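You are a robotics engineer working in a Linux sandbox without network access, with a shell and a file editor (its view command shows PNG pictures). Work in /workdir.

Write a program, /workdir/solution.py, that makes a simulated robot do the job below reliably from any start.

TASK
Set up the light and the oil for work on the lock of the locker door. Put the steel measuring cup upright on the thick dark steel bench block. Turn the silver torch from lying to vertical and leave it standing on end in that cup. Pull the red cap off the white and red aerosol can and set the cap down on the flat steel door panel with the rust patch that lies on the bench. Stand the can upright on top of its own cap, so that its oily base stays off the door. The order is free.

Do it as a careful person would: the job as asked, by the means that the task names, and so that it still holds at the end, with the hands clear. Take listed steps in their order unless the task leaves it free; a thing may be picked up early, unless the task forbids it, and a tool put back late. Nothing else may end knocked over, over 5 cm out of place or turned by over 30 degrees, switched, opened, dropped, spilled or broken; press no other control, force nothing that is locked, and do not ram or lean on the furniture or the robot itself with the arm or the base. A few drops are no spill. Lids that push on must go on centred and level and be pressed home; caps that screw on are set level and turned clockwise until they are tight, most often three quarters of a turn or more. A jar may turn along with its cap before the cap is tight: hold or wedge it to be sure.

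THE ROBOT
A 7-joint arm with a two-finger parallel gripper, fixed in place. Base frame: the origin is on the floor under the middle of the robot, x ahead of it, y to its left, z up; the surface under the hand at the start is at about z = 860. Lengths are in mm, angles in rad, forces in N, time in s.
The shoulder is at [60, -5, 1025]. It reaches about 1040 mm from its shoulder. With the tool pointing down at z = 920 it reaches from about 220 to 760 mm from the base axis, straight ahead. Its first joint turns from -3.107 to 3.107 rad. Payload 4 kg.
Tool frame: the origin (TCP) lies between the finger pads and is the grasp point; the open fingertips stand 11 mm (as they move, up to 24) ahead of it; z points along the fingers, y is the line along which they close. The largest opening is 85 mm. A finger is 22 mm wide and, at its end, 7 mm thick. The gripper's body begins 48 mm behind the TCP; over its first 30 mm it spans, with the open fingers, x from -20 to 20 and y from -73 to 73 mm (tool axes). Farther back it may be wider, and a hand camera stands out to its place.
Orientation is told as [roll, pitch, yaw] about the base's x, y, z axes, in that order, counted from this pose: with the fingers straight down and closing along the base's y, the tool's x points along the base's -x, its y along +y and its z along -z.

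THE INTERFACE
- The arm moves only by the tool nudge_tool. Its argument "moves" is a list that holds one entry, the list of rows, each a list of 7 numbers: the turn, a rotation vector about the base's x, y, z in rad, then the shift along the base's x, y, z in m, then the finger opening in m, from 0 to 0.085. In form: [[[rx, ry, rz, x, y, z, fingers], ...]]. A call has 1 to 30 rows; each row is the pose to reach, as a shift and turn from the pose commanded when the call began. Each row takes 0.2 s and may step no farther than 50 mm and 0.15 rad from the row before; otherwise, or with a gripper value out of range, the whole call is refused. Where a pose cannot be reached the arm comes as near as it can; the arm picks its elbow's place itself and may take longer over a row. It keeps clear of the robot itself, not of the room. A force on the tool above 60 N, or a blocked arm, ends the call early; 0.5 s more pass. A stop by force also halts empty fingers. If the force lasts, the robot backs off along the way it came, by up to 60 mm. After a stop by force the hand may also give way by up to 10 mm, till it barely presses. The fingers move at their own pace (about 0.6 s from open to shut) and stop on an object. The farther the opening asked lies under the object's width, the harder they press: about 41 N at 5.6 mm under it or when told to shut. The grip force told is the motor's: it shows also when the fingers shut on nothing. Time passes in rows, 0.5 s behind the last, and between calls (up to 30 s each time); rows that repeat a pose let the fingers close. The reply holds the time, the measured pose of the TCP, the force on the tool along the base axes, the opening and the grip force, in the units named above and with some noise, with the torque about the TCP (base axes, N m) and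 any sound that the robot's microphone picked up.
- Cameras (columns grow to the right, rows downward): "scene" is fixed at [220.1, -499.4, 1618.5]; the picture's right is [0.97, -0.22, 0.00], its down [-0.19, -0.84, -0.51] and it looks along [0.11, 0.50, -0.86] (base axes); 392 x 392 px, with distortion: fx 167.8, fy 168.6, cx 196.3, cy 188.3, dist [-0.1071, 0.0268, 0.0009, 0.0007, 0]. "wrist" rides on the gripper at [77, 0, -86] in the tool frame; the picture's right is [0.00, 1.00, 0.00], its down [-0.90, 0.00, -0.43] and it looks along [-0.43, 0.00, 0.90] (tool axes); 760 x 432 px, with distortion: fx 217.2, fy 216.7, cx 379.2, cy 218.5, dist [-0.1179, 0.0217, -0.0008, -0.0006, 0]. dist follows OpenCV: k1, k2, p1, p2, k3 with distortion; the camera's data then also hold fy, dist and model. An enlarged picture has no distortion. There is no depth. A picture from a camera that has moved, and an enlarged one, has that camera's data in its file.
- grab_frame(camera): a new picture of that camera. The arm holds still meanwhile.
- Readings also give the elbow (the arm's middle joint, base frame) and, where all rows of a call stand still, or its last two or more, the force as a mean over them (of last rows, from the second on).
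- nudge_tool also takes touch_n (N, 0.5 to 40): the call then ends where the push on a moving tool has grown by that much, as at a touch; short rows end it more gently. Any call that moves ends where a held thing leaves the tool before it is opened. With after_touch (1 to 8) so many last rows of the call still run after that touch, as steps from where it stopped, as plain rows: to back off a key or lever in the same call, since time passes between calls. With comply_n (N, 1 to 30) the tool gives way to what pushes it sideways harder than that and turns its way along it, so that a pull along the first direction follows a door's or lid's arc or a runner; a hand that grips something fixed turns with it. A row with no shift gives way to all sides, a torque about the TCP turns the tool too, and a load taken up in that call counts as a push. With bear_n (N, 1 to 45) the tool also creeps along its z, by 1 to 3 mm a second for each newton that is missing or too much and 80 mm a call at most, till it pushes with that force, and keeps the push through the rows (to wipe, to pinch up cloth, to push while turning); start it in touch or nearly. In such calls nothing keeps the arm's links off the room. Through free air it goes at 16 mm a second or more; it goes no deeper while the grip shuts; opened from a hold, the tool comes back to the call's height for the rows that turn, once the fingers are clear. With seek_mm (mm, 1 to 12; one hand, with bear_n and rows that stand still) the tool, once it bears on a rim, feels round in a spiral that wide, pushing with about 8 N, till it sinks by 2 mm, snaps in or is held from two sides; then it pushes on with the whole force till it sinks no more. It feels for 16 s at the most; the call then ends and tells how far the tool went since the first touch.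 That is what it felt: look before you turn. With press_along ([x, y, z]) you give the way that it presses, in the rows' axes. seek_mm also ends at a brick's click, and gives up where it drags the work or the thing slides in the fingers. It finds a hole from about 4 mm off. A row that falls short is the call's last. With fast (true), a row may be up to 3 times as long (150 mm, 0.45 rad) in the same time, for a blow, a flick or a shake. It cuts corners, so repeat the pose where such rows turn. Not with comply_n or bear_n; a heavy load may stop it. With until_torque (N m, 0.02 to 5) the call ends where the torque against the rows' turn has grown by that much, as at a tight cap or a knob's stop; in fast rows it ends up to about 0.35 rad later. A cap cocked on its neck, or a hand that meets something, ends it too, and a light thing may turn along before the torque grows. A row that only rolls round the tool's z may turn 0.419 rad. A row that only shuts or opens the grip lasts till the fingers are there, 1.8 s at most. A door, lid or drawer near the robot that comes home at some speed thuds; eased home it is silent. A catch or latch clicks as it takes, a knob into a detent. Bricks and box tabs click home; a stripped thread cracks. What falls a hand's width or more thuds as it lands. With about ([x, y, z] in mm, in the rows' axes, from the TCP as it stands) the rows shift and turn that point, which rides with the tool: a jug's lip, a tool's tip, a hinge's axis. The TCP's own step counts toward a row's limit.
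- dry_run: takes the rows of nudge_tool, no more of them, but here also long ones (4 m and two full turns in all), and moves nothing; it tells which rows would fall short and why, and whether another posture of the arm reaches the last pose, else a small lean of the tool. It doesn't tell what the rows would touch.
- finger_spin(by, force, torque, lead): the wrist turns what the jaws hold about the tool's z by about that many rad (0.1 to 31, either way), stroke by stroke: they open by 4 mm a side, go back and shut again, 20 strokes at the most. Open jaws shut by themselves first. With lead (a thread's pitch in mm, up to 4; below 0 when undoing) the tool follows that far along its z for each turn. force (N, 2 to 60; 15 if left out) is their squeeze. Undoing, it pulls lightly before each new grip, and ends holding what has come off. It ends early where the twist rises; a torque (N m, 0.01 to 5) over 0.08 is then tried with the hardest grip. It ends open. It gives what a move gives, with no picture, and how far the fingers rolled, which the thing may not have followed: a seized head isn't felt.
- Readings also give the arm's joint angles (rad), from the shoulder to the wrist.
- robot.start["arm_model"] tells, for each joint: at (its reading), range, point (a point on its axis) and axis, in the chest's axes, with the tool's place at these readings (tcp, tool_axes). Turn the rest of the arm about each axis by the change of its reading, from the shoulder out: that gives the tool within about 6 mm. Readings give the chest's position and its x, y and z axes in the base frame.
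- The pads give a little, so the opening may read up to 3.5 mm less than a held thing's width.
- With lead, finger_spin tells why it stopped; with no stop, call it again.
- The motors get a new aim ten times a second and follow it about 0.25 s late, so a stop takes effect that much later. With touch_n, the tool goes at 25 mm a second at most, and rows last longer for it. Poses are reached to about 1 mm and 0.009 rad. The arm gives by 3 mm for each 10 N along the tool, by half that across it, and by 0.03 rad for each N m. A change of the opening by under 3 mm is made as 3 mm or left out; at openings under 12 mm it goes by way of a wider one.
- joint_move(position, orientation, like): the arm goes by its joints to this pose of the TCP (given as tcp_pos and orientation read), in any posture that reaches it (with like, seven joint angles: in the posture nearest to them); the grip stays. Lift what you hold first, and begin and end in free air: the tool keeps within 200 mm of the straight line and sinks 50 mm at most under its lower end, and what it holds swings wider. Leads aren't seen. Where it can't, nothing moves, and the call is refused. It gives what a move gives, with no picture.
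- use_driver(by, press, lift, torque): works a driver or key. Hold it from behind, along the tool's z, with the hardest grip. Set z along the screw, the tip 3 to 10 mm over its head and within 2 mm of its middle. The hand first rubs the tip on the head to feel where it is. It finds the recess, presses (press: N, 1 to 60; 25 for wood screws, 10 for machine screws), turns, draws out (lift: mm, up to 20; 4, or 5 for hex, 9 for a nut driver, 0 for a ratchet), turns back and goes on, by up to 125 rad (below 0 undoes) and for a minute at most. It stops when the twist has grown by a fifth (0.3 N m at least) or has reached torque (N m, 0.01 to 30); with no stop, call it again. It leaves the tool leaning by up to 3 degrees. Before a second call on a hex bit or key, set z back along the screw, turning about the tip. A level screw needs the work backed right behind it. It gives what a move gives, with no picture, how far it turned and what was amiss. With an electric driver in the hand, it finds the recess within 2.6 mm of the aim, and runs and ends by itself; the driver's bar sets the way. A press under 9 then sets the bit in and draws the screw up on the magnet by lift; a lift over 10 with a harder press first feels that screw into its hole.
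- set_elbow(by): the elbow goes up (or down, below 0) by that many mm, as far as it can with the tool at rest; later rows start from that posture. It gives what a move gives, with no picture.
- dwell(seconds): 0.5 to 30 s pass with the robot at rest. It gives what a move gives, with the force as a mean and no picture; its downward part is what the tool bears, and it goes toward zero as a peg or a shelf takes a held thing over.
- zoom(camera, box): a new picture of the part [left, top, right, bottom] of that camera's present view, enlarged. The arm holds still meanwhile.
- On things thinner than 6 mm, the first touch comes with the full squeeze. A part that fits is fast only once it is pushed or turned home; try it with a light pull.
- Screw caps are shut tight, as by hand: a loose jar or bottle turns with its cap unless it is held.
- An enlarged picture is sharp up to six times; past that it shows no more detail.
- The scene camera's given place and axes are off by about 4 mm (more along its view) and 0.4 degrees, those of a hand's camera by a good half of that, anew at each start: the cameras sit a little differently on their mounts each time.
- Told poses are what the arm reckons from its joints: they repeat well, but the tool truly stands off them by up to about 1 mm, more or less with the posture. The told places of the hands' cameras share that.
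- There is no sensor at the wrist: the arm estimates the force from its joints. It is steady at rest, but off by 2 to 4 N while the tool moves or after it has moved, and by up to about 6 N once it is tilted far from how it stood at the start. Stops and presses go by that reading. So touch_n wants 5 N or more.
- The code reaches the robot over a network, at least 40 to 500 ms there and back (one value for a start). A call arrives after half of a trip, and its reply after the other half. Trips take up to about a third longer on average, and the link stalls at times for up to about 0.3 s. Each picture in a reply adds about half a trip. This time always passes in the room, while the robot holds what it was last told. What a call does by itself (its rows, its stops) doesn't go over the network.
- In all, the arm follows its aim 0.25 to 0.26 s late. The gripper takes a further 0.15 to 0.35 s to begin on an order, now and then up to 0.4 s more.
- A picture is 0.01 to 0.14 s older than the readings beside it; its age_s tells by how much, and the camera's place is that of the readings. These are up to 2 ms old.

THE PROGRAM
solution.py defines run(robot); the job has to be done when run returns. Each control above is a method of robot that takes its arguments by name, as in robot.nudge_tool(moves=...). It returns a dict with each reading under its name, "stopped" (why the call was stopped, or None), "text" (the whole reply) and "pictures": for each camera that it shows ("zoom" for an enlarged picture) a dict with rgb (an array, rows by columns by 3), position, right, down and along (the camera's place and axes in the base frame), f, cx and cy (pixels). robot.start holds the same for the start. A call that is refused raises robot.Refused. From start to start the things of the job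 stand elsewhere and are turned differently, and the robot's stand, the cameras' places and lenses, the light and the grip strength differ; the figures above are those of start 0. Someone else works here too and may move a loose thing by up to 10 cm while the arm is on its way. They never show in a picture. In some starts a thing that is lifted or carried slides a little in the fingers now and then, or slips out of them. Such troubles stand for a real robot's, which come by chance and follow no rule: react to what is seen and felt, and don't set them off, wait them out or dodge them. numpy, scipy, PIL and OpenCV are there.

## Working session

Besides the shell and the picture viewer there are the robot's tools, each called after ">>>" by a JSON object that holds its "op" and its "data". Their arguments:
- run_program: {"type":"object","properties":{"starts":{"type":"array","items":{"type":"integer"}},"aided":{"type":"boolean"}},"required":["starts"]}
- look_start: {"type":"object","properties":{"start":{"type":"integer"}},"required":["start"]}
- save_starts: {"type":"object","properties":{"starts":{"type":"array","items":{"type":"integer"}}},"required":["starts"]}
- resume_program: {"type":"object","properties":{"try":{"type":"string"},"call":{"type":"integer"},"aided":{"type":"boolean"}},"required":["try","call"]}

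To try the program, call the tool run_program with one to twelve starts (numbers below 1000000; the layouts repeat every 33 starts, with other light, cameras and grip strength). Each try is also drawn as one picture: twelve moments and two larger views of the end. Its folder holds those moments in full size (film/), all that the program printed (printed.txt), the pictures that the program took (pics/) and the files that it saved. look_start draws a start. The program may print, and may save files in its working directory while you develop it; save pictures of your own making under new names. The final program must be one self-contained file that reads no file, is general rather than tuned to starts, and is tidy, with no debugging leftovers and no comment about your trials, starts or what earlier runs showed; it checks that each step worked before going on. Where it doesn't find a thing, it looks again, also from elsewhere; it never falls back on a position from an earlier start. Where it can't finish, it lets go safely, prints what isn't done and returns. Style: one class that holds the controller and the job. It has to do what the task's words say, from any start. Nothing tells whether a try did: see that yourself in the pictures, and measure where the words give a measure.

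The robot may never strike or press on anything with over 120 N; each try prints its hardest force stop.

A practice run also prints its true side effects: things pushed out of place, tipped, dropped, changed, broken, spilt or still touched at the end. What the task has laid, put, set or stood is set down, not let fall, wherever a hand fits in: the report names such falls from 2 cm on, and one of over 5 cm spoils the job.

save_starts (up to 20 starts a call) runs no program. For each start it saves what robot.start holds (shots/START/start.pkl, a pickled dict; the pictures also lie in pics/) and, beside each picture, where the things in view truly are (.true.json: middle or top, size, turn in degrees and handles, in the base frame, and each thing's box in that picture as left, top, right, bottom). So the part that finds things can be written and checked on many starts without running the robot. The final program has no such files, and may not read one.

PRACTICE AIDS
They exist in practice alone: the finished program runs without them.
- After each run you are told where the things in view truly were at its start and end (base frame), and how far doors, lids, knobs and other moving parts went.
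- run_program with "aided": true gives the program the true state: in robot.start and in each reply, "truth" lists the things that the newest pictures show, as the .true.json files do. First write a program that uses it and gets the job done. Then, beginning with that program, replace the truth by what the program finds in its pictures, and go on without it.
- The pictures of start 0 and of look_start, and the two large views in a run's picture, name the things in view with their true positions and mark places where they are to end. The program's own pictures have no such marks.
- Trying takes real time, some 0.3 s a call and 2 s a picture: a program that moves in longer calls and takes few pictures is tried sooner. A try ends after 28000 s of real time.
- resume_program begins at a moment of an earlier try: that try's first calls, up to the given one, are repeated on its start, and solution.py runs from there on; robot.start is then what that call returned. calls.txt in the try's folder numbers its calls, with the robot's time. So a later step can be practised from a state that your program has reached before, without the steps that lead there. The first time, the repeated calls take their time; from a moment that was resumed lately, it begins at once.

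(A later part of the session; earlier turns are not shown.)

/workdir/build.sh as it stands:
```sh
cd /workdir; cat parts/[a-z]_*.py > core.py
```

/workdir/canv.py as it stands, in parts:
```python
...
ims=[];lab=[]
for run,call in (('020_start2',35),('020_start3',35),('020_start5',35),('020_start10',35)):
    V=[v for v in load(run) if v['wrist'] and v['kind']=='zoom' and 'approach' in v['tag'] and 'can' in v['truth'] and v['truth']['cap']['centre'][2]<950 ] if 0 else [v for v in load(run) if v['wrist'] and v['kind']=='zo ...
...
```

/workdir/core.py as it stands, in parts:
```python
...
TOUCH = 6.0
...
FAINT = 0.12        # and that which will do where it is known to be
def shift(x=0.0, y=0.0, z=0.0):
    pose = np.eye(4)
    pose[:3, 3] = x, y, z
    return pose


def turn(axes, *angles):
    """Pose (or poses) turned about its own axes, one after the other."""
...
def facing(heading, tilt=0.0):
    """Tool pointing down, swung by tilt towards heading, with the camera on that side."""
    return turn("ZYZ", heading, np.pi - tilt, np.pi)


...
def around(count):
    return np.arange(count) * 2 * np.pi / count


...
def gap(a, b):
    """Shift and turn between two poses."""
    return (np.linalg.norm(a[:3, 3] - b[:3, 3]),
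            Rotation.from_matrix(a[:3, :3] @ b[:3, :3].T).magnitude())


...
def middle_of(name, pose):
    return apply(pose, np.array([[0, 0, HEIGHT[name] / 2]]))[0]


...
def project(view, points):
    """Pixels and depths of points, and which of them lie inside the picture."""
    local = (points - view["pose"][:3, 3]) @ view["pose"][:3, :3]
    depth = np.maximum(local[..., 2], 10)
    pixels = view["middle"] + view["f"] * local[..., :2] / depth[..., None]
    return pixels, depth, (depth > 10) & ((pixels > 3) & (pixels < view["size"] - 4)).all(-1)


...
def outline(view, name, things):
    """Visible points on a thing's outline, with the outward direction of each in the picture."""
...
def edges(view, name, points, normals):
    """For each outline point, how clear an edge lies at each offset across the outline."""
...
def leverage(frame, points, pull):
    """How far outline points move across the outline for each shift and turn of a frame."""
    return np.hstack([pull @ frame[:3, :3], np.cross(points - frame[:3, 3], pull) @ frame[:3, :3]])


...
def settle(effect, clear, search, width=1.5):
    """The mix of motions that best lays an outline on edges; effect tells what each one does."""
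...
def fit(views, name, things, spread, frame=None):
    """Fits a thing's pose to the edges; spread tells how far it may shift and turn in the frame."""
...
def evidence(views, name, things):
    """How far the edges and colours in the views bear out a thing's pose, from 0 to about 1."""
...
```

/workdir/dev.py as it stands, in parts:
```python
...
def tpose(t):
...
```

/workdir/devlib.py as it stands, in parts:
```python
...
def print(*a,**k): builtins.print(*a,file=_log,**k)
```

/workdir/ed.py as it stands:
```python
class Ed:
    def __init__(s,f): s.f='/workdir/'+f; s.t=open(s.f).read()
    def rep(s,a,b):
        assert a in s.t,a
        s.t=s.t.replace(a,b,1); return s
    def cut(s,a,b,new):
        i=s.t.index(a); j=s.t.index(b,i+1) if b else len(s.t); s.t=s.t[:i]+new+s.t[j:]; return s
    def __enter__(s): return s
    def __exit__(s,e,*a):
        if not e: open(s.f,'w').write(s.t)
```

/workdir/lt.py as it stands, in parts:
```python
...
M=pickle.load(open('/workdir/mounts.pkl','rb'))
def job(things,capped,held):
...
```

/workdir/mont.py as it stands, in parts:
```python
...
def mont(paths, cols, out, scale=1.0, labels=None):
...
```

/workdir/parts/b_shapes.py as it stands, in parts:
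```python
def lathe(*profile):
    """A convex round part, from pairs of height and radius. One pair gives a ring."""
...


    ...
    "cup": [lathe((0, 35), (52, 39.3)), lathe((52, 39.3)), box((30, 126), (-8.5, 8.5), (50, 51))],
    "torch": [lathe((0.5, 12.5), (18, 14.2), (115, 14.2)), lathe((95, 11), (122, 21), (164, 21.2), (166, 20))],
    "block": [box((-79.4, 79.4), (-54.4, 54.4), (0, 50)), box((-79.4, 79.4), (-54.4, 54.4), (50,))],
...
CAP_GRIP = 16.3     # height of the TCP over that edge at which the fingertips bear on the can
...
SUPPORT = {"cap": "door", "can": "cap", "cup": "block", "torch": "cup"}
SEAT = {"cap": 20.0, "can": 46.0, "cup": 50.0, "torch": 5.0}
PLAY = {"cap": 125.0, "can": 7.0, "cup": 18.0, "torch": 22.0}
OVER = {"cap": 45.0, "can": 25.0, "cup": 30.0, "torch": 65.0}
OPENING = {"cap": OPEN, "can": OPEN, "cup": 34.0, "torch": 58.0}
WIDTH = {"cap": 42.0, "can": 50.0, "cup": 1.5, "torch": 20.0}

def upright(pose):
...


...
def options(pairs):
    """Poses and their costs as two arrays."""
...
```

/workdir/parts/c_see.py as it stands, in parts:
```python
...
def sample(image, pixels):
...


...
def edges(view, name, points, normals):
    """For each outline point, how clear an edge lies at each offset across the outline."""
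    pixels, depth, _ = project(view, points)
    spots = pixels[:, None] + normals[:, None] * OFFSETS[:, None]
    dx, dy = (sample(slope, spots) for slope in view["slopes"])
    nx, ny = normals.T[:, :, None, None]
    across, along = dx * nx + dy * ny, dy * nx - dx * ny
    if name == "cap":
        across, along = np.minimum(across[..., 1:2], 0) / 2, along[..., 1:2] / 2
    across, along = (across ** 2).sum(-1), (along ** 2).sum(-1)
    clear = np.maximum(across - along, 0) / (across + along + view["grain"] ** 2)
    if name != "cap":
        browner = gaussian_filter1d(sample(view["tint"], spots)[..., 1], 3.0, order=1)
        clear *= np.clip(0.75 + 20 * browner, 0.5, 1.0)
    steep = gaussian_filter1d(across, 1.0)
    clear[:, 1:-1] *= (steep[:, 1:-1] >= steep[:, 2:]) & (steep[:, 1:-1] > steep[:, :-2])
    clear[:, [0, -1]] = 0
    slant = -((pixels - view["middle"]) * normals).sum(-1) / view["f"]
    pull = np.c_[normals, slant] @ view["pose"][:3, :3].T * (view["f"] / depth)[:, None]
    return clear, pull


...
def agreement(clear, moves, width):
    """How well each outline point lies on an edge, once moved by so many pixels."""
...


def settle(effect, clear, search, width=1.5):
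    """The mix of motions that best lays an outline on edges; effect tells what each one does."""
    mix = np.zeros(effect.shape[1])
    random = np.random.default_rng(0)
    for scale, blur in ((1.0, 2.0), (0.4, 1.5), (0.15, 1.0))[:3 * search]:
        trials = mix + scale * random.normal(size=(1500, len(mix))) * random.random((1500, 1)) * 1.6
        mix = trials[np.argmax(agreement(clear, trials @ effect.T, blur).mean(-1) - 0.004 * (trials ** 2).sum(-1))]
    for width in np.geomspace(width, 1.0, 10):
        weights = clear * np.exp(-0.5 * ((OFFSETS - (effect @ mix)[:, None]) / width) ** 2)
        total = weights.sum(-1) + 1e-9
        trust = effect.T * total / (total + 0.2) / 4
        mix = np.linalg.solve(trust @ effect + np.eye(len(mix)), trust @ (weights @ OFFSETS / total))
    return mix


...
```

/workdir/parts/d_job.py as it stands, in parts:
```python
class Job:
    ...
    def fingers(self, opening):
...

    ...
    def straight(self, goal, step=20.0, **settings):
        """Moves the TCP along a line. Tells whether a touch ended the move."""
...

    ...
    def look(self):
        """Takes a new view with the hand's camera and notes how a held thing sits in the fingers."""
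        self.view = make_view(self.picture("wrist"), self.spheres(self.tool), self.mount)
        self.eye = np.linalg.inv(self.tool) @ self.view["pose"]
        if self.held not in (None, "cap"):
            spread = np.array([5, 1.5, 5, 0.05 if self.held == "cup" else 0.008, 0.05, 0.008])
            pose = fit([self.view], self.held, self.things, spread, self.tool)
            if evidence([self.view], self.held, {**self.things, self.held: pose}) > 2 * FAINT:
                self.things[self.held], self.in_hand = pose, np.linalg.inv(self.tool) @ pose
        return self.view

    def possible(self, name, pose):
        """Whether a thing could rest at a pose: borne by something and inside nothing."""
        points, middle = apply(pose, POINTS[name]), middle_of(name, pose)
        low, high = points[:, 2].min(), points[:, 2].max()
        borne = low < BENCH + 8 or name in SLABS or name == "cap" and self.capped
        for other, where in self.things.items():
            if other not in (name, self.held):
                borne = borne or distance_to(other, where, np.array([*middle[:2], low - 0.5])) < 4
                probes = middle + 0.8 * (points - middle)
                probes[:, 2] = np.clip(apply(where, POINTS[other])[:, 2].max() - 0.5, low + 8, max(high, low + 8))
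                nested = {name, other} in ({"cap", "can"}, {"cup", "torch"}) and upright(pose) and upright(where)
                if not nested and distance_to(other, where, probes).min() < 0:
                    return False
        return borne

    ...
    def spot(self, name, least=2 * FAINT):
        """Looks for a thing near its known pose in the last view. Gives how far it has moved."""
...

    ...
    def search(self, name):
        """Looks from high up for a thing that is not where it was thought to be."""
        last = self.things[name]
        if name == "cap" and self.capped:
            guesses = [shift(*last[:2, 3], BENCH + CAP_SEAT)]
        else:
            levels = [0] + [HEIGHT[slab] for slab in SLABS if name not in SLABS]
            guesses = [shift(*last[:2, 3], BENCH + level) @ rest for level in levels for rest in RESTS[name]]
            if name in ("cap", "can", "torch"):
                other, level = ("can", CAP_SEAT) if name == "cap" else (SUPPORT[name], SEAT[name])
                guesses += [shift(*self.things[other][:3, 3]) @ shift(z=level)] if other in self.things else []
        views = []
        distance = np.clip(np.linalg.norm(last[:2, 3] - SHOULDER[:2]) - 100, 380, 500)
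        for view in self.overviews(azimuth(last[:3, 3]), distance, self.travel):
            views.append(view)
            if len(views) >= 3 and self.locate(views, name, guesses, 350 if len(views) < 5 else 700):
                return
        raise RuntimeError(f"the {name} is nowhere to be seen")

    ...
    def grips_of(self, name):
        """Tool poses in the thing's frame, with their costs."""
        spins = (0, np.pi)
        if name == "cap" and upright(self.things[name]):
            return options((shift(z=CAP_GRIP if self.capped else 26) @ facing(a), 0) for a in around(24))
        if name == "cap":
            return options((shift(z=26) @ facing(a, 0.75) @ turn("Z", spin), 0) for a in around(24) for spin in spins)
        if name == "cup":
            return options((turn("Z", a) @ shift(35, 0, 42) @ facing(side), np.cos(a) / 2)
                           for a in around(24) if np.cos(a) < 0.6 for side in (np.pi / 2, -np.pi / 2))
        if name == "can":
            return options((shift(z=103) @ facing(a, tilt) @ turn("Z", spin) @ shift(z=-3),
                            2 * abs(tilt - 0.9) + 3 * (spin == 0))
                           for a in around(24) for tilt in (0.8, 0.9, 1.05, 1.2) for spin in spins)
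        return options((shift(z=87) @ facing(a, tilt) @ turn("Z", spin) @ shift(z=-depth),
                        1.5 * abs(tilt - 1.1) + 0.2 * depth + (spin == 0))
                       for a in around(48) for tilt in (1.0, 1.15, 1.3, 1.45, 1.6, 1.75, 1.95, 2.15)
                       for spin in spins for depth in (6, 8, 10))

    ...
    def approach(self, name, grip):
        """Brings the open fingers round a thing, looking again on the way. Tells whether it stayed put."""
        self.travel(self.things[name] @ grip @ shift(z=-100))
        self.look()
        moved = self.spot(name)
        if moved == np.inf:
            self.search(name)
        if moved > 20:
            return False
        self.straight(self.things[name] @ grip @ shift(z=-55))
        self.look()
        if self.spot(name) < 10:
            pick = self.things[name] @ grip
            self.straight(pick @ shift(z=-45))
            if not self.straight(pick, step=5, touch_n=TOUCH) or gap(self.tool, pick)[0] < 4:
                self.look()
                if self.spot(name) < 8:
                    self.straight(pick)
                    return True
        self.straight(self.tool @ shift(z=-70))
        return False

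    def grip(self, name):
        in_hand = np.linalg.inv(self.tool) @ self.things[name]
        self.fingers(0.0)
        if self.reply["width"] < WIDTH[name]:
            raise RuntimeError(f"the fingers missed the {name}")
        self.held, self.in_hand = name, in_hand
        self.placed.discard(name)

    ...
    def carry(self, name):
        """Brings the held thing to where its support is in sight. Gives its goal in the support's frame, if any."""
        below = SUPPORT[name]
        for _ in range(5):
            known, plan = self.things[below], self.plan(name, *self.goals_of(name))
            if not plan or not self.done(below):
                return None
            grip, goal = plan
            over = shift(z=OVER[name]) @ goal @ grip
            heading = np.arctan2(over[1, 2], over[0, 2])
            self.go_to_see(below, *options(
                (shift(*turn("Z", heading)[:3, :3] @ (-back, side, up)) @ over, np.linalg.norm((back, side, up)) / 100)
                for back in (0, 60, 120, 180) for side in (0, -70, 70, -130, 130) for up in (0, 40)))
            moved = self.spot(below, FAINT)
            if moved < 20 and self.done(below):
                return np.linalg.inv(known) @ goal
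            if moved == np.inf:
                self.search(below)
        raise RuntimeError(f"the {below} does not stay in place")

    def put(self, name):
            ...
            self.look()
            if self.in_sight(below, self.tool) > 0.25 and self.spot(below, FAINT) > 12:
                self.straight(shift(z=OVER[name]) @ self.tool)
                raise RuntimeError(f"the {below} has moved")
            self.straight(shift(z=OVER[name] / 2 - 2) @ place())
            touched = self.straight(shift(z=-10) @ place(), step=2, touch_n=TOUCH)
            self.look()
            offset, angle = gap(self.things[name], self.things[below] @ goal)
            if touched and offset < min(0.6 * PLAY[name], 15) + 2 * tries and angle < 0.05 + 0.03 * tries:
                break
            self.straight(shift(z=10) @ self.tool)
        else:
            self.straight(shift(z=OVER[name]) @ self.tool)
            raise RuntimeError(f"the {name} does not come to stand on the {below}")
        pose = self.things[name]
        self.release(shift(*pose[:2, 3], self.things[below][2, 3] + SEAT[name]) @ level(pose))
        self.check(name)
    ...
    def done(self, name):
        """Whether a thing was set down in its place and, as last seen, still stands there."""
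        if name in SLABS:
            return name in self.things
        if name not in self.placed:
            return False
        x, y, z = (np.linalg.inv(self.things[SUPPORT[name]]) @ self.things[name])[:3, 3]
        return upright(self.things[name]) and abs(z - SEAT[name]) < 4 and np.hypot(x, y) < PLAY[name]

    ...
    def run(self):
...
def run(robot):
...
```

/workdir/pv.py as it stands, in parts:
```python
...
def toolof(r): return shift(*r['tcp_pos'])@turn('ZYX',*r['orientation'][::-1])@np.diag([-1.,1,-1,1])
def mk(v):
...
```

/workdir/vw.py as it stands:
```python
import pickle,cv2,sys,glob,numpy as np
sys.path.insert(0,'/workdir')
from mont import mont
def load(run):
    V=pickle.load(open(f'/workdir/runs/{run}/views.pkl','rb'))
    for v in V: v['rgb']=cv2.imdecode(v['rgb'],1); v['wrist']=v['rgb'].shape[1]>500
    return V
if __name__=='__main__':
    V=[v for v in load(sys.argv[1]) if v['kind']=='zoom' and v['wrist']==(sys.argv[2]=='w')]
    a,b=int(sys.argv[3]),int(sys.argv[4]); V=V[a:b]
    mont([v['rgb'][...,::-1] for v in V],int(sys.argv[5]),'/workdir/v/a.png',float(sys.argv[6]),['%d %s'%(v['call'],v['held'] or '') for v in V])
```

View /workdir/v/a.png

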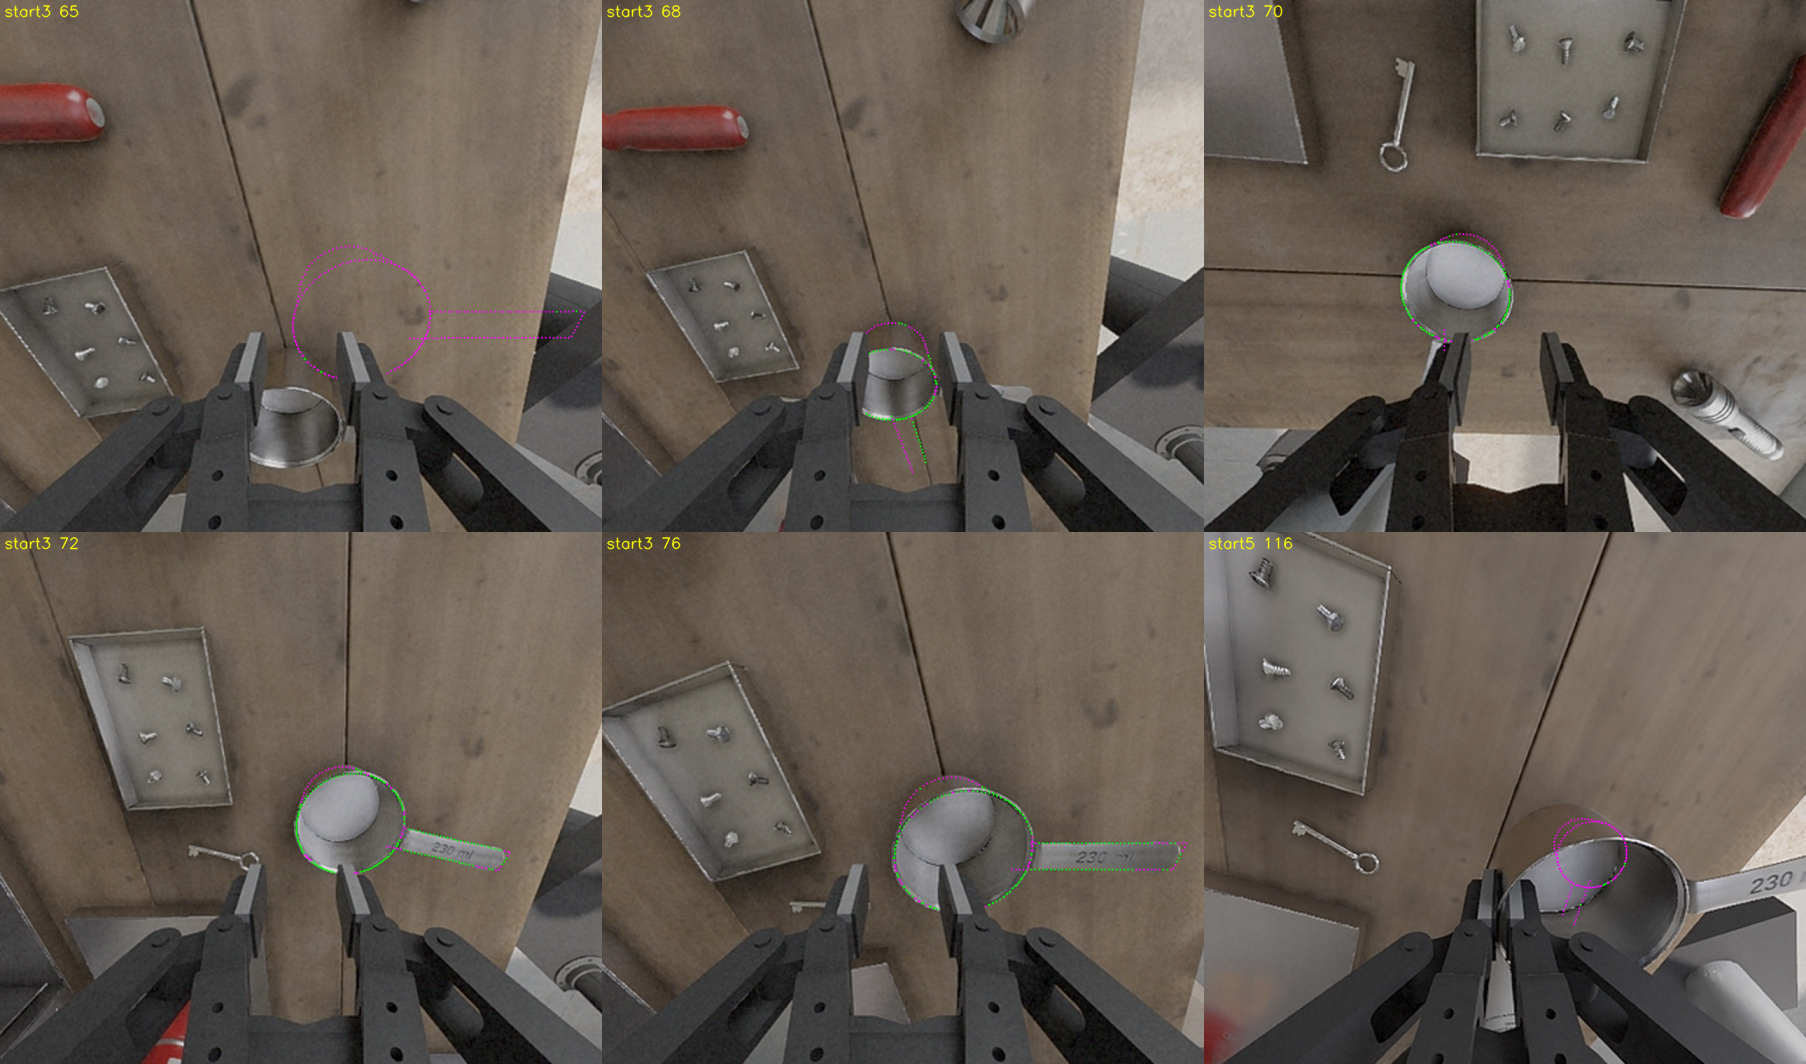

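```bash
cd /workdir && python - <<'E'
from ed import Ed
with Ed('parts/b_shapes.py') as e:
    e.rep('''PLAY = {"cap": 125.0, "can": 7.0, "cup": 18.0, "torch": 22.0}''','''PLAY = {"cap": (124, 71), "can": (6, 6), "cup": (45, 21), "torch": (23, 23)}''')
    e.rep('''WIDTH = {''','''SLACK = {   # how far a held thing may shift and turn between two looks, in the tool frame
    "can": np.array([5, 1.0, 5, 0.008, 0.05, 0.008]),
    "cup": np.array([5, 1.5, 5, 0.05, 0.05, 0.008]),
    "torch": np.array([5, 2.0, 4, 0.008, 0.05, 0.02]),
}
WIDTH = {''')
with Ed('parts/d_job.py') as e:
    e.cut('''        if self.held not in (None, "cap"):''','''    def possible''','''        if self.held in SLACK:
            self.follow(self.held)
        return self.view

    def follow(self, name):
        """Notes how the held thing sits in the fingers, where it may have turned or slid down."""
        found = [(max(evidence([self.view], name, self.things), 1.5 * FAINT), self.things[name])]
        for drop in (0, 12, 24, 36):
            start = shift(z=-drop) @ self.things[name]
            pose = fit([self.view], name, {**self.things, name: start}, SLACK[name], self.tool)
            found.append((evidence([self.view], name, {**self.things, name: pose}) - 0.003 * drop, pose))
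        self.things[name] = max(found, key=lambda entry: entry[0])[1]
        self.in_hand = np.linalg.inv(self.tool) @ self.things[name]

''')
    e.rep('''        """Takes a new view with the hand's camera and notes how a held thing sits in the fingers."""''','''        """Takes a new view with the hand's camera."""''')
    e.cut('''        moved = self.spot(name)
        if moved == np.inf:
            self.search(name)
        if moved > 20:''','''    def grip(self''','''        moved = self.spot(name)
        if moved < 20:
            self.straight(self.things[name] @ grip @ shift(z=-55))
            self.look()
            moved = self.spot(name)
            if moved < 10:
                pick = self.things[name] @ grip
                self.straight(pick @ shift(z=-45))
                if not self.straight(pick, step=5, touch_n=TOUCH) or gap(self.tool, pick)[0] < 4:
                    self.look()
                    moved = self.spot(name)
                    if moved < 8:
                        self.straight(pick)
                        return True
            self.straight(self.tool @ shift(z=-70))
        if moved > 30:
            self.search(name)
        return False

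''')
    e.rep('for up in (0, 40)))','for up in (25, 60)))')
    e.rep('''if touched and offset < min(0.6 * PLAY[name], 15) + 2 * tries''','''if touched and offset < min(0.7 * PLAY[name][1], 15) + 2 * tries''')
    e.rep('''        x, y, z = (np.linalg.inv(self.things[SUPPORT[name]]) @ self.things[name])[:3, 3]
        return upright(self.things[name]) and abs(z - SEAT[name]) < 4 and np.hypot(x, y) < PLAY[name]''','''        offset = (np.linalg.inv(self.things[SUPPORT[name]] @ shift(z=SEAT[name])) @ self.things[name])[:3, 3]
        return upright(self.things[name]) and all(np.abs(offset) < (*PLAY[name], 4))''')
    e.rep('''        if name == "cap" and upright(self.things[name]):
            return options((shift(z=CAP_GRIP if self.capped else 26) @ facing(a), 0) for a in around(24))
''','''        if name == "cap" and self.capped:
            return options((shift(z=CAP_GRIP) @ facing(a), 0) for a in around(24))
        if name == "cap" and upright(self.things[name]):
            return options((shift(z=28) @ facing(a, tilt), 2 * tilt) for a in around(24) for tilt in (0, 0.25, 0.5))
''')
E
sh build.sh
cat > ht.py <<'E'
# offline test of the in-hand fit
from pv import *
from lt import job,M
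def one(run):
    rng=np.random.default_rng(3); out=[]; ref=None; prev=None
    for v in [v for v in load(run) if v['wrist'] and v['kind']=='zoom']:
        n=v['held']
        if n not in SLACK or n not in v['truth']:
            ref=None; prev=v; continue
        w=mk(v); T=w['tool']
        if run in M: w['pose']=w['told']@M[run]
        if ref is None:
            if n not in prev['truth']: continue
            ref=np.linalg.inv(toolof(prev['reading']))@tpose(prev['truth'][n]) if run[:3]!='017' or 1 else None
            ax=ref[:3,2].copy()
        c=(np.array(v['truth'][n]['centre'])-T[:3,3])@T[:3,:3]
        cc=np.array([43.5,0,26,1]) if n=='cup' else np.array([0,0,83.5 if n=='torch' else 81,1])
        if n=='can' and v['truth'][n]['tilt']<1: R=np.linalg.inv(T)@tpose(v['truth'][n])
        else: R=ref
        things={m:tpose(t) for m,t in v['truth'].items()}; res=[]
        for k in range(3):
            P=shift(z=k and rng.uniform(0,8))@T@turn('Y',k and rng.choice([-1,1])*0.085)@R
            j=job({**things,n:P},False,n); j.view=w; j.tool=T; j.follow(n); H=j.in_hand
            a=np.degrees(np.cross(R[:3,2],H[:3,2]))
            res.append((*(H@cc)[:3]-c,a[1],evidence([w],n,j.things)))
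        low='low' if (T[2,0]<0 if n=='can' else R[0,2]<0) else 'top'
        out.append((n+(low if n!='cup' else ''),run,v['call'],np.array(res)))
    return out
if __name__=='__main__':
  from multiprocessing import Pool
  runs=[os.path.basename(os.path.dirname(f)) for a in sys.argv[1].split(',') for f in sorted(glob.glob('/workdir/runs/%s*/views.pkl'%a))]
  A=[e for out in Pool(2).map(one,runs) for e in out]
  for k in sorted({e[0] for e in A}):
    r=np.array([e[3] for e in A if e[0]==k]); f=lambda x:np.round(x,1).tolist()
    print(k,len(r),'ev %.2f min %.2f'%(r[:,0,4].mean(),r[:,0,4].min()),'bias',f(np.median(r[:,0,:4],0)),'p90 still',f(np.percentile(abs(r[:,0,:4]),90,0)),'p90 slid',f(np.percentile(abs(r[:,1:,:4]).reshape(-1,4),90,0)))
  for e in A:
    if abs(e[3][:,3]).max()>4 or abs(e[3][:,:3]).max()>7: print(' ',e[0],e[1][1:],e[2],'|'.join(' '.join('%.0f'%x for x in (*r[:4],100*r[4])) for r in e[3]))
E
time python ht.py 021,020,018 | head -50
```

```text
canlow 15 ev 0.45 min 0.32 bias [-0.2, 0.2, -1.1, -0.1] p90 still [2.5, 0.7, 3.2, 1.1] p90 slid [8.0, 0.7, 6.9, 4.9]
cup 45 ev 0.52 min 0.30 bias [1.8, 0.2, -2.0, -0.2] p90 still [3.1, 2.8, 4.4, 1.8] p90 slid [2.6, 3.0, 4.3, 1.9]
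torchlow 17 ev 0.35 min 0.21 bias [-0.4, -0.1, -0.2, 0.3] p90 still [3.6, 3.8, 7.3, 1.3] p90 slid [5.6, 3.1, 6.8, 4.6]
torchtop 32 ev 0.36 min 0.27 bias [-0.6, 0.3, 1.1, -0.4] p90 still [1.0, 1.7, 3.1, 2.1] p90 slid [1.3, 1.6, 5.6, 4.0]
  canlow 21_start10 47 -0 -1 -0 -1 44|-7 0 -0 -1 23|-0 -1 -0 -0 44
  canlow 21_start10 52 15 0 5 -5 35|0 0 -5 -2 47|13 -0 6 -2 37
  torchlow 21_start10 119 -1 5 6 1 54|0 3 -6 -4 53|0 3 -6 -4 53
  torchlow 21_start10 126 1 3 -2 -1 25|-12 3 -8 4 23|0 3 -4 -4 23
  torchlow 21_start10 129 1 3 -4 0 21|1 3 -4 -4 20|-0 3 -3 5 18
  canlow 21_start2 49 -2 0 -3 0 35|-8 0 -5 -3 28|-1 0 0 -0 39
  canlow 21_start2 51 -3 0 -3 0 40|-8 0 -5 -4 40|-2 0 0 -0 48
  canlow 21_start2 54 -2 0 -3 -0 38|-7 0 -6 -4 38|-7 0 -6 -4 39
  canlow 21_start2 57 -1 0 -1 -1 45|-1 0 -1 -1 45|-8 0 -6 -4 38
  torchtop 21_start2 94 -0 1 8 0 51|0 -0 7 2 51|0 1 9 1 51
  torchtop 21_start2 98 -1 -0 -1 -1 29|-1 1 8 -3 27|-1 1 8 -3 27
  canlow 21_start3 51 0 0 -1 1 55|0 0 -1 0 55|-8 0 -10 -1 30
  canlow 21_start3 54 -0 1 -1 -0 54|-0 0 -1 -0 54|-9 1 -9 -1 29
  torchlow 21_start3 107 -1 1 8 -2 43|-2 1 8 0 42|-4 -0 -4 2 41
  torchlow 21_start3 113 3 0 1 -1 33|1 0 -2 -4 35|-2 0 -3 -4 34
  torchlow 21_start3 116 4 -1 -0 1 26|6 -1 1 5 27|-1 -1 -4 -4 27
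  canlow 21_start5 47 -0 -1 -1 -0 45|-4 -1 -0 -5 26|-4 -1 -0 -5 26
  canlow 21_start5 49 -0 -1 -2 -1 49|-4 -1 -1 -5 25|-4 -1 -1 -5 25
  canlow 21_start5 51 0 -1 -2 -1 52|0 -1 -2 -1 52|-7 0 -11 -4 30
  torchtop 21_start5 172 -0 1 3 0 32|-0 2 -2 -5 28|0 1 3 -1 31
  torchtop 21_start5 177 -1 2 3 -1 31|-1 1 -1 -5 30|-1 2 3 1 30
  torchtop 20_start10 191 0 -0 0 1 39|0 -0 0 1 39|-15 -0 4 0 34
  cup 20_start2 294 2 -3 4 6 42|1 -2 4 4 41|2 4 -1 1 35
  cup 20_start2 300 0 -3 5 0 45|4 1 -0 3 39|2 -2 4 5 42
  torchtop 20_start2 314 -1 1 7 0 51|-1 1 7 1 51|-3 0 2 -3 51
  torchtop 20_start2 331 -1 -1 -0 -0 29|-1 -1 -0 -0 29|-2 1 9 -9 24
  torchtop 20_start2 335 -0 0 -2 -0 34|-1 0 -0 -2 32|0 -1 4 4 32
  torchlow 20_start3 316 -2 2 7 -1 41|-4 2 10 4 42|-2 2 7 0 42
  torchlow 20_start3 319 -3 -0 -3 0 37|-5 -0 -2 5 35|-1 -0 -3 -3 37
  torchlow 20_start3 322 2 -0 0 -1 35|-8 -0 -3 3 31|4 -0 -0 -4 36
  torchlow 20_start3 325 4 -1 -0 0 24|-8 -1 -3 5 23|3 -1 -1 -4 24
  torchtop 20_start5 344 -1 0 -1 -0 54|-1 1 5 4 59|-1 0 -1 -0 55
  torchtop 20_start5 355 -0 1 1 -0 34|-0 1 1 2 33|-1 2 4 4 33
  torchlow 18_start1 54 -0 -1 18 0 61|-3 -2 4 4 55|-2 -2 4 2 53
  torchlow 18_start1 57 -4 -0 -4 2 28|-5 -0 -3 5 28|-2 -0 -5 -2 29
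  torchlow 18_start1 60 3 -1 -1 0 28|1 -1 -0 4 26|5 -1 -2 -4 26
  torchlow 18_start1 63 3 -1 -1 0 27|-3 -1 -2 5 21|3 -1 -2 -4 23
  torchtop 18_start5 54 -2 2 5 1 57|-2 2 6 5 55|-1 1 2 -2 55
real	1m45.212s
user	3m27.625s
sys	0m0.746s
```

```bash
cd /workdir && python - <<'E'
from ed import Ed
with Ed('parts/c_see.py') as e:
    e.cut('''    mix = np.zeros(effect.shape[1])
    random''','''    for width in np.geomspace(width''','''    best, random = np.zeros((1, effect.shape[1])), np.random.default_rng(0)
    for scale, blur in ((2.0, 3.0), (0.6, 2.0), (0.3, 1.5), (0.12, 1.0))[:4 * search]:
        steps = scale * random.normal(size=(1500, best.shape[1])) * random.random((1500, 1))
        trials = np.resize(best, steps.shape) + steps
        merit = agreement(clear, trials @ effect.T, blur).mean(-1) - 0.004 * (trials ** 2).sum(-1)
        best = trials[np.argsort(-merit)[:50]]
    mix = best[0]
''')
E
sh build.sh; sed -i 's/    if abs(e\[3\]\[:,3\]).max()>4 or abs(e\[3\]\[:,:3\]).max()>7/    if sys.argv[2:] and e[0] in sys.argv[2] and (abs(e[3][:,3]).max()>4 or abs(e[3][:,:3]).max()>7)/' ht.py;  time python ht.py 021,020,018 canlow
```

```text
canlow 15 ev 0.48 min 0.39 bias [-0.4, 0.2, -0.6, -0.3] p90 still [1.3, 0.8, 2.2, 1.0] p90 slid [6.8, 0.7, 5.9, 4.1]
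cup 45 ev 0.52 min 0.32 bias [1.9, 0.2, -2.3, -0.2] p90 still [3.0, 2.7, 4.2, 1.2] p90 slid [2.9, 2.7, 3.5, 2.0]
torchlow 17 ev 0.36 min 0.21 bias [1.2, -0.2, -0.2, 0.3] p90 still [3.6, 2.9, 14.5, 1.3] p90 slid [4.8, 3.2, 6.8, 4.8]
torchtop 32 ev 0.36 min 0.27 bias [-0.4, 0.2, 0.5, -0.3] p90 still [1.0, 1.7, 3.5, 1.9] p90 slid [1.2, 1.7, 4.8, 4.1]
  canlow 21_start10 52 -0 -1 -0 0 49|14 -0 6 -4 36|13 -0 6 -2 37
  canlow 21_start2 54 -1 0 0 -0 45|-1 0 0 -1 45|-7 0 -6 -4 39
  canlow 21_start5 47 -0 -1 -1 -0 45|6 0 12 -3 43|-7 -0 -0 -1 23
  canlow 21_start5 49 -0 -1 -2 -1 49|-4 -1 -1 -5 25|-4 -1 -1 -5 25
  canlow 21_start5 51 0 -1 -2 -1 51|0 -1 -2 -1 52|-7 0 -11 -4 30
real	2m0.388s
user	3m58.851s
sys	0m0.620s
```

```bash
cd /workdir && cat > dbg.py <<'E'
from pv import *
from lt import job
v=[v for v in load('021_start5') if v['call']==49][0]; w=mk(v); T=w['tool']
things={m:tpose(t) for m,t in v['truth'].items()}; G=things['can']; R=np.linalg.inv(T)@G
for a in (-0.085,0.085):
  for d in (0,6):
    P=shift(z=d)@T@turn('Y',a)@R; th={**things,'can':P}
    p,n=outline(w,'can',th); c,pull=edges(w,'can',p,n); E=leverage(T,p,pull)*SLACK['can']
    D=np.linalg.inv(T)@G@np.linalg.inv(P)@T; true=np.r_[D[:3,3],Rotation.from_matrix(D[:3,:3]).as_rotvec()]/SLACK['can']
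    mix=settle(E,c,True)
    print(a,d,true.round(1),mix.round(1),[(agreement(c,E@m,b).mean().round(2)) for m in (true,mix) for b in (3,1.5,1)],abs(E@true).max().round())
    F=fit([w],'can',th,SLACK['can'],T); print('   ',evidence([w],'can',{**things,'can':F}).round(2),gap(F,G))
E
python dbg.py
```

```text
-0.085 0 [ 0.  -0.  -0.   0.   1.7 -0. ] [ 0.1 -0.8 -0.8 -0.1 -0.2  0.1] [np.float64(0.58), np.float64(0.4), np.float64(0.3), np.float64(0.58), np.float64(0.46), np.float64(0.38)] 14.0
    0.25 (np.float64(9.933877270593436), 0.09489519686598281)
-0.085 6 [ 1.   0.   0.7  0.   1.7 -0. ] [ 1.1 -0.9  0.1 -0.3 -0.2  0.4] [np.float64(0.55), np.float64(0.37), np.float64(0.27), np.float64(0.57), np.float64(0.44), np.float64(0.36)] 21.0
    0.25 (np.float64(9.887636606575413), 0.09519898541693315)
0.085 0 [ 0.  -0.   0.  -0.  -1.7  0. ] [-0.9 -0.7  0.3  0.1 -0.5 -0. ] [np.float64(0.6), np.float64(0.42), np.float64(0.32), np.float64(0.61), np.float64(0.45), np.float64(0.37)] 17.0
    0.4 (np.float64(4.634725449951679), 0.057766139160829386)
0.085 6 [ 0.9  0.   0.8 -0.  -1.7  0. ] [ 0.4 -0.9  0.2 -0.2 -1.3  0.5] [np.float64(0.6), np.float64(0.43), np.float64(0.34), np.float64(0.59), np.float64(0.47), np.float64(0.42)] 17.0
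    0.49 (np.float64(0.770208567869067), 0.018810208633757704)
```

```bash
cd /workdir && python - <<'E'
from ed import Ed
with Ed('parts/c_see.py') as e:
    e.cut('''    if name == "cap":
        across, along =''','''    steep =''','''    red = across[..., 1]
    if name == "cap":
        across, along = np.minimum(across[..., 1:2], 0) / 2, along[..., 1:2] / 2
    across, along = (across ** 2).sum(-1), (along ** 2).sum(-1)
    clear = np.maximum(across - along, 0) / (across + along + view["grain"] ** 2)
    if name != "cap":
        browner = gaussian_filter1d(sample(view["tint"], spots)[..., 1], 3.0, order=1)
        banding = np.clip(np.abs(red) * 12 - 0.4, 0, 1.2) * (name == "can")
        clear *= np.clip(0.75 + 20 * browner, 0.5, 1.0) + banding
''')
E
sh build.sh; python dbg.py | grep '^ '; cat > ht2.sh <<'E'
E
sed -i "s/        if n not in SLACK or/        if n not in (sys.argv[3:] or SLACK) or/" ht.py; python ht.py 021,017 canlow can; python ct.py | grep -E " (38|40|43|48|51) "
```

```text
    0.83 (np.float64(0.7982513491035428), 0.018893650009250702)
    0.83 (np.float64(0.8012325921775517), 0.019167665752645627)
    0.83 (np.float64(0.8152605958887919), 0.019063098903677002)
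    0.83 (np.float64(0.7704389258306477), 0.01828184529757652)
canlow 15 ev 0.85 min 0.77 bias [-0.3, 0.2, -0.6, -0.2] p90 still [1.3, 0.8, 2.2, 1.1] p90 slid [1.4, 0.7, 2.4, 1.3]
cantop 21 ev 0.53 min 0.34 bias [0.8, -0.0, 0.9, 1.0] p90 still [2.4, 1.0, 1.9, 1.6] p90 slid [2.4, 0.9, 3.6, 4.0]
start2 40 d197 z162 | s0.67 m0.64 bad0.10 e0.5 | s0.00 m-0.19 bad0.10 e99.0
start2 48 d196 z162 | s0.68 m0.61 bad0.13 e0.6 | s0.00 m-0.22 bad0.16 e99.0
start3 43 d197 z163 | s0.59 m0.49 bad0.17 e1.4 | s0.00 m-0.26 bad0.17 e99.0
start3 51 d197 z161 | s0.69 m0.59 bad0.20 e1.4 | s0.00 m-0.27 bad0.20 e99.0
start5 38 d197 z161 | s0.75 m0.58 bad0.22 e1.1 | s0.00 m-0.29 bad0.23 e99.0
start5 40 d143 z133 | s0.71 m0.56 bad0.22 e1.1 | s0.00 m-0.15 bad0.10 e99.0
start5 43 d178 z161 | s0.71 m0.63 bad0.14 e1.2 | s0.70 m0.51 bad0.14 e1.3
start5 51 d196 z162 | s0.69 m0.58 bad0.21 e0.6 | s0.00 m-0.27 bad0.21 e99.0
start10 38 d197 z162 | s0.64 m0.49 bad0.22 e0.9 | s0.00 m-0.28 bad0.22 e99.0
start10 40 d144 z135 | s0.63 m0.62 bad0.07 e0.9 | s0.00 m-0.14 bad0.03 e99.0
```

```bash
cd /workdir && cat > tv.py <<'E'
from pv import *
ims=[]
for run,call in (('021_start2',91),('021_start2',103),('021_start3',104),('021_start3',110),('021_start5',172),('020_start3',319)):
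    V=[v for v in load(run) if v['wrist'] and v['kind']=='zoom']; i=min(range(len(V)),key=lambda i:abs(V[i]['call']-call)); v=V[i]; w=mk(v)
    k=max(j for j in range(i+1) if not V[j]['held']); pv_=V[k]
    P=w['tool']@np.linalg.inv(toolof(pv_['reading']))@tpose(pv_['truth']['torch'])
    c=np.array(v['truth']['torch']['centre']); P[:3,3]+=(c-middle_of('torch',P))*(1 if v['held'] else 0)
    ax=P[:3,2]; side=np.cross(ax,w['pose'][:3,3]-P[:3,3]); side/=np.linalg.norm(side)
    zs=np.arange(-8,175,0.2); s=np.arange(-28,28,0.2)
    pts=P[:3,3]+zs[None,:,None]*ax+s[:,None,None]*side
    im=(255*(sample(w['rgb'],project(w,pts)[0])[...,::-1]/255.)**0.7).astype('u1').copy()
    p,n=outline(w,'torch',{'torch':P}); e=w['pose'][:3,3]; nn=np.cross(ax,side); q=e+(p-e)*(((P[:3,3]-e)@nn)/((p-e)@nn))[:,None]-P[:3,3]
    for a in q: cv2.circle(im,(int((a@ax+8)*5),int((a@side+28)*5)),1,(0,255,0),-1)
    for z in range(0,170,20): cv2.putText(im,str(z),((z+8)*5,12),0,0.4,(0,255,255))
    ims.append(im)
mont(ims,2,'/workdir/v/a.png',1,['']*9)
E
python tv.py
```

```text
(no output)
```

View /workdir/v/a.png

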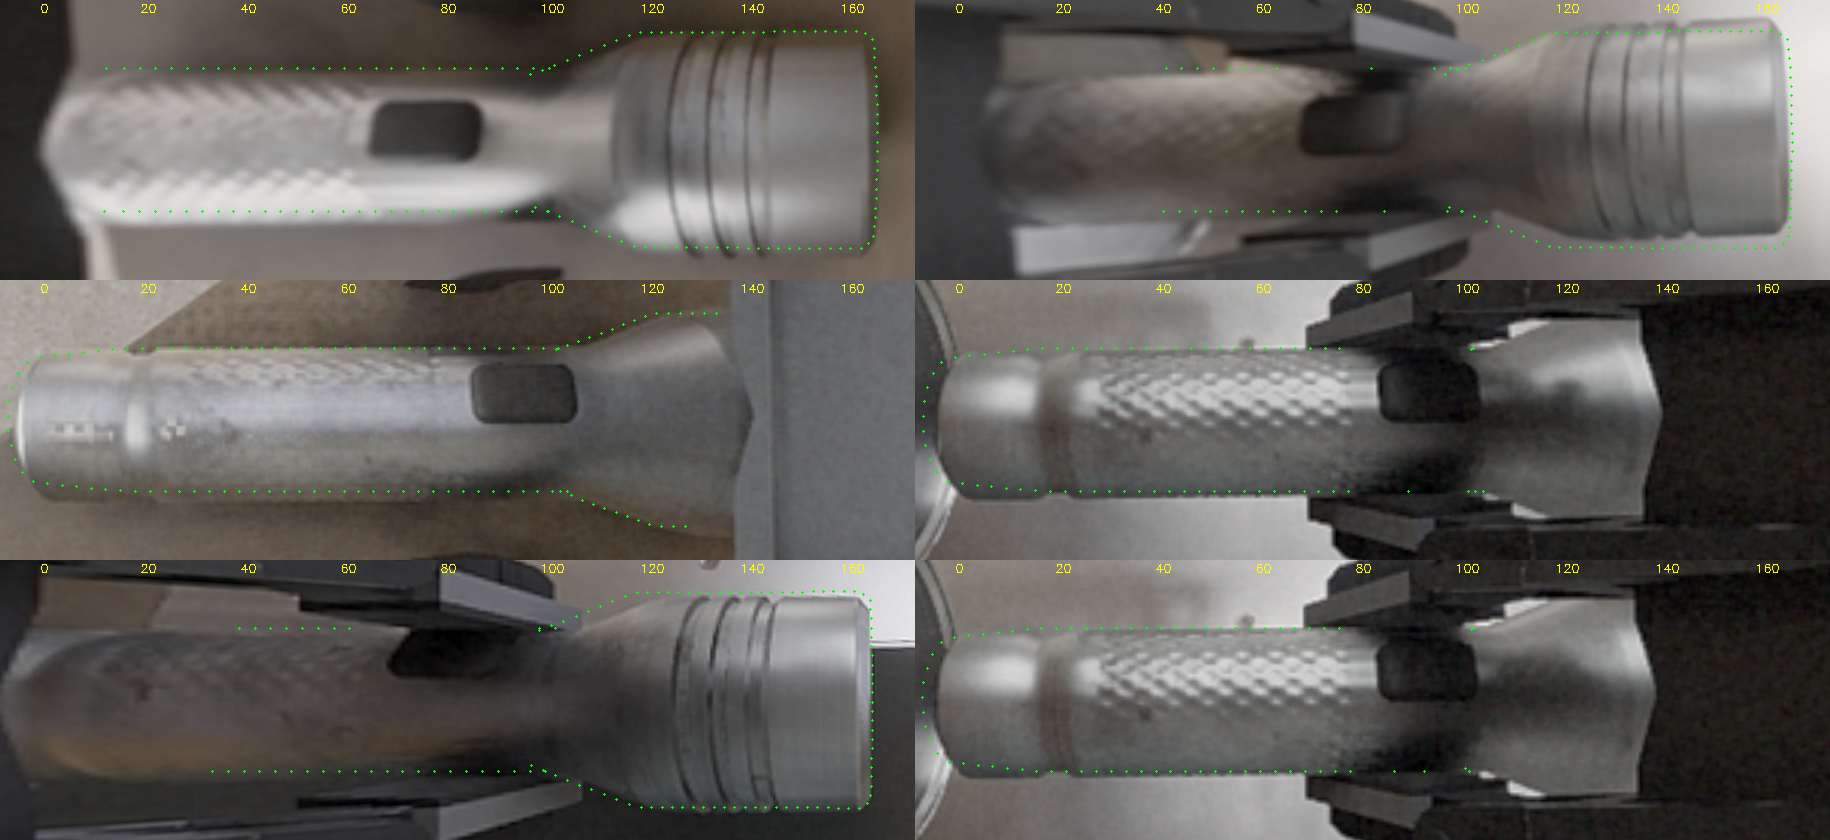

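```bash
cd /workdir && python - <<'E'
from ed import Ed
with Ed('parts/b_shapes.py') as e:
    e.cut('    "torch": [lathe','    "block"','''    "torch": [lathe((1.5, 12.3), (4, 14.4), (115, 14.4)),
              lathe((95, 11), (122, 21.2), (162.5, 21.3), (165, 19.8))],
''')
with Ed('parts/d_job.py') as e:
    e.rep('if self.held in SLACK:','if self.held in SLACK and upright(self.things[self.held]):')
    e.rep('''                        self.straight(pick)
''','''                        self.straight(pick)
                        self.things[name] = pick @ np.linalg.inv(grip)
''')
E
sh build.sh; sed -i "s/^        if n=='can' and v\['truth'\]\[n\]\['tilt'\]<1/        if not upright(T@ref): continue\n&/" ht.py; python ht.py 021,020,018,017 torchlow,torchtop torch
```

```text
torchlow 18 ev 0.31 min 0.21 bias [1.2, -0.4, 0.3, 0.2] p90 still [3.4, 2.6, 2.2, 0.8] p90 slid [3.4, 2.7, 3.7, 4.1]
torchtop 34 ev 0.34 min 0.29 bias [0.9, 0.1, 2.0, 0.9] p90 still [1.7, 1.6, 3.7, 2.2] p90 slid [1.8, 1.5, 4.5, 3.4]
  torchtop 21_start2 98 1 1 7 1 31|1 1 6 0 30|0 1 8 -3 28
  torchlow 21_start3 113 2 0 1 0 33|-3 0 -2 -4 34|1 0 -2 -4 35
  torchlow 21_start3 116 2 -1 0 0 27|-0 -1 -2 -4 26|-3 -1 -3 -4 26
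  torchtop 21_start5 174 0 2 4 1 35|1 1 1 -2 34|0 1 0 -5 33
  torchtop 21_start5 177 0 2 3 0 33|0 1 -0 -5 32|1 1 0 -2 32
  torchtop 20_start2 329 1 0 1 1 34|1 -0 4 4 33|1 -0 5 4 33
  torchtop 20_start2 335 1 -0 2 2 34|2 -1 4 4 34|0 0 -1 -1 34
  torchtop 20_start2 341 2 -1 3 3 33|2 -1 4 4 33|2 -1 5 4 34
  torchlow 20_start3 325 2 -1 1 0 25|-1 -1 -1 -4 23|-6 -1 -3 -4 23
  torchlow 18_start1 60 3 -1 0 0 29|1 -1 -2 -4 30|2 -1 -2 -4 27
  torchlow 18_start1 63 2 -1 0 -0 26|1 -1 -1 -4 24|-0 -1 -2 -4 24
  torchlow 17_start1 112 2 -0 2 0 24|-3 -0 -2 -4 24|-2 -0 -2 -4 23
  torchlow 17_start6 104 4 -1 2 0 22|-1 -1 -2 -4 23|1 -1 -1 -4 23
```

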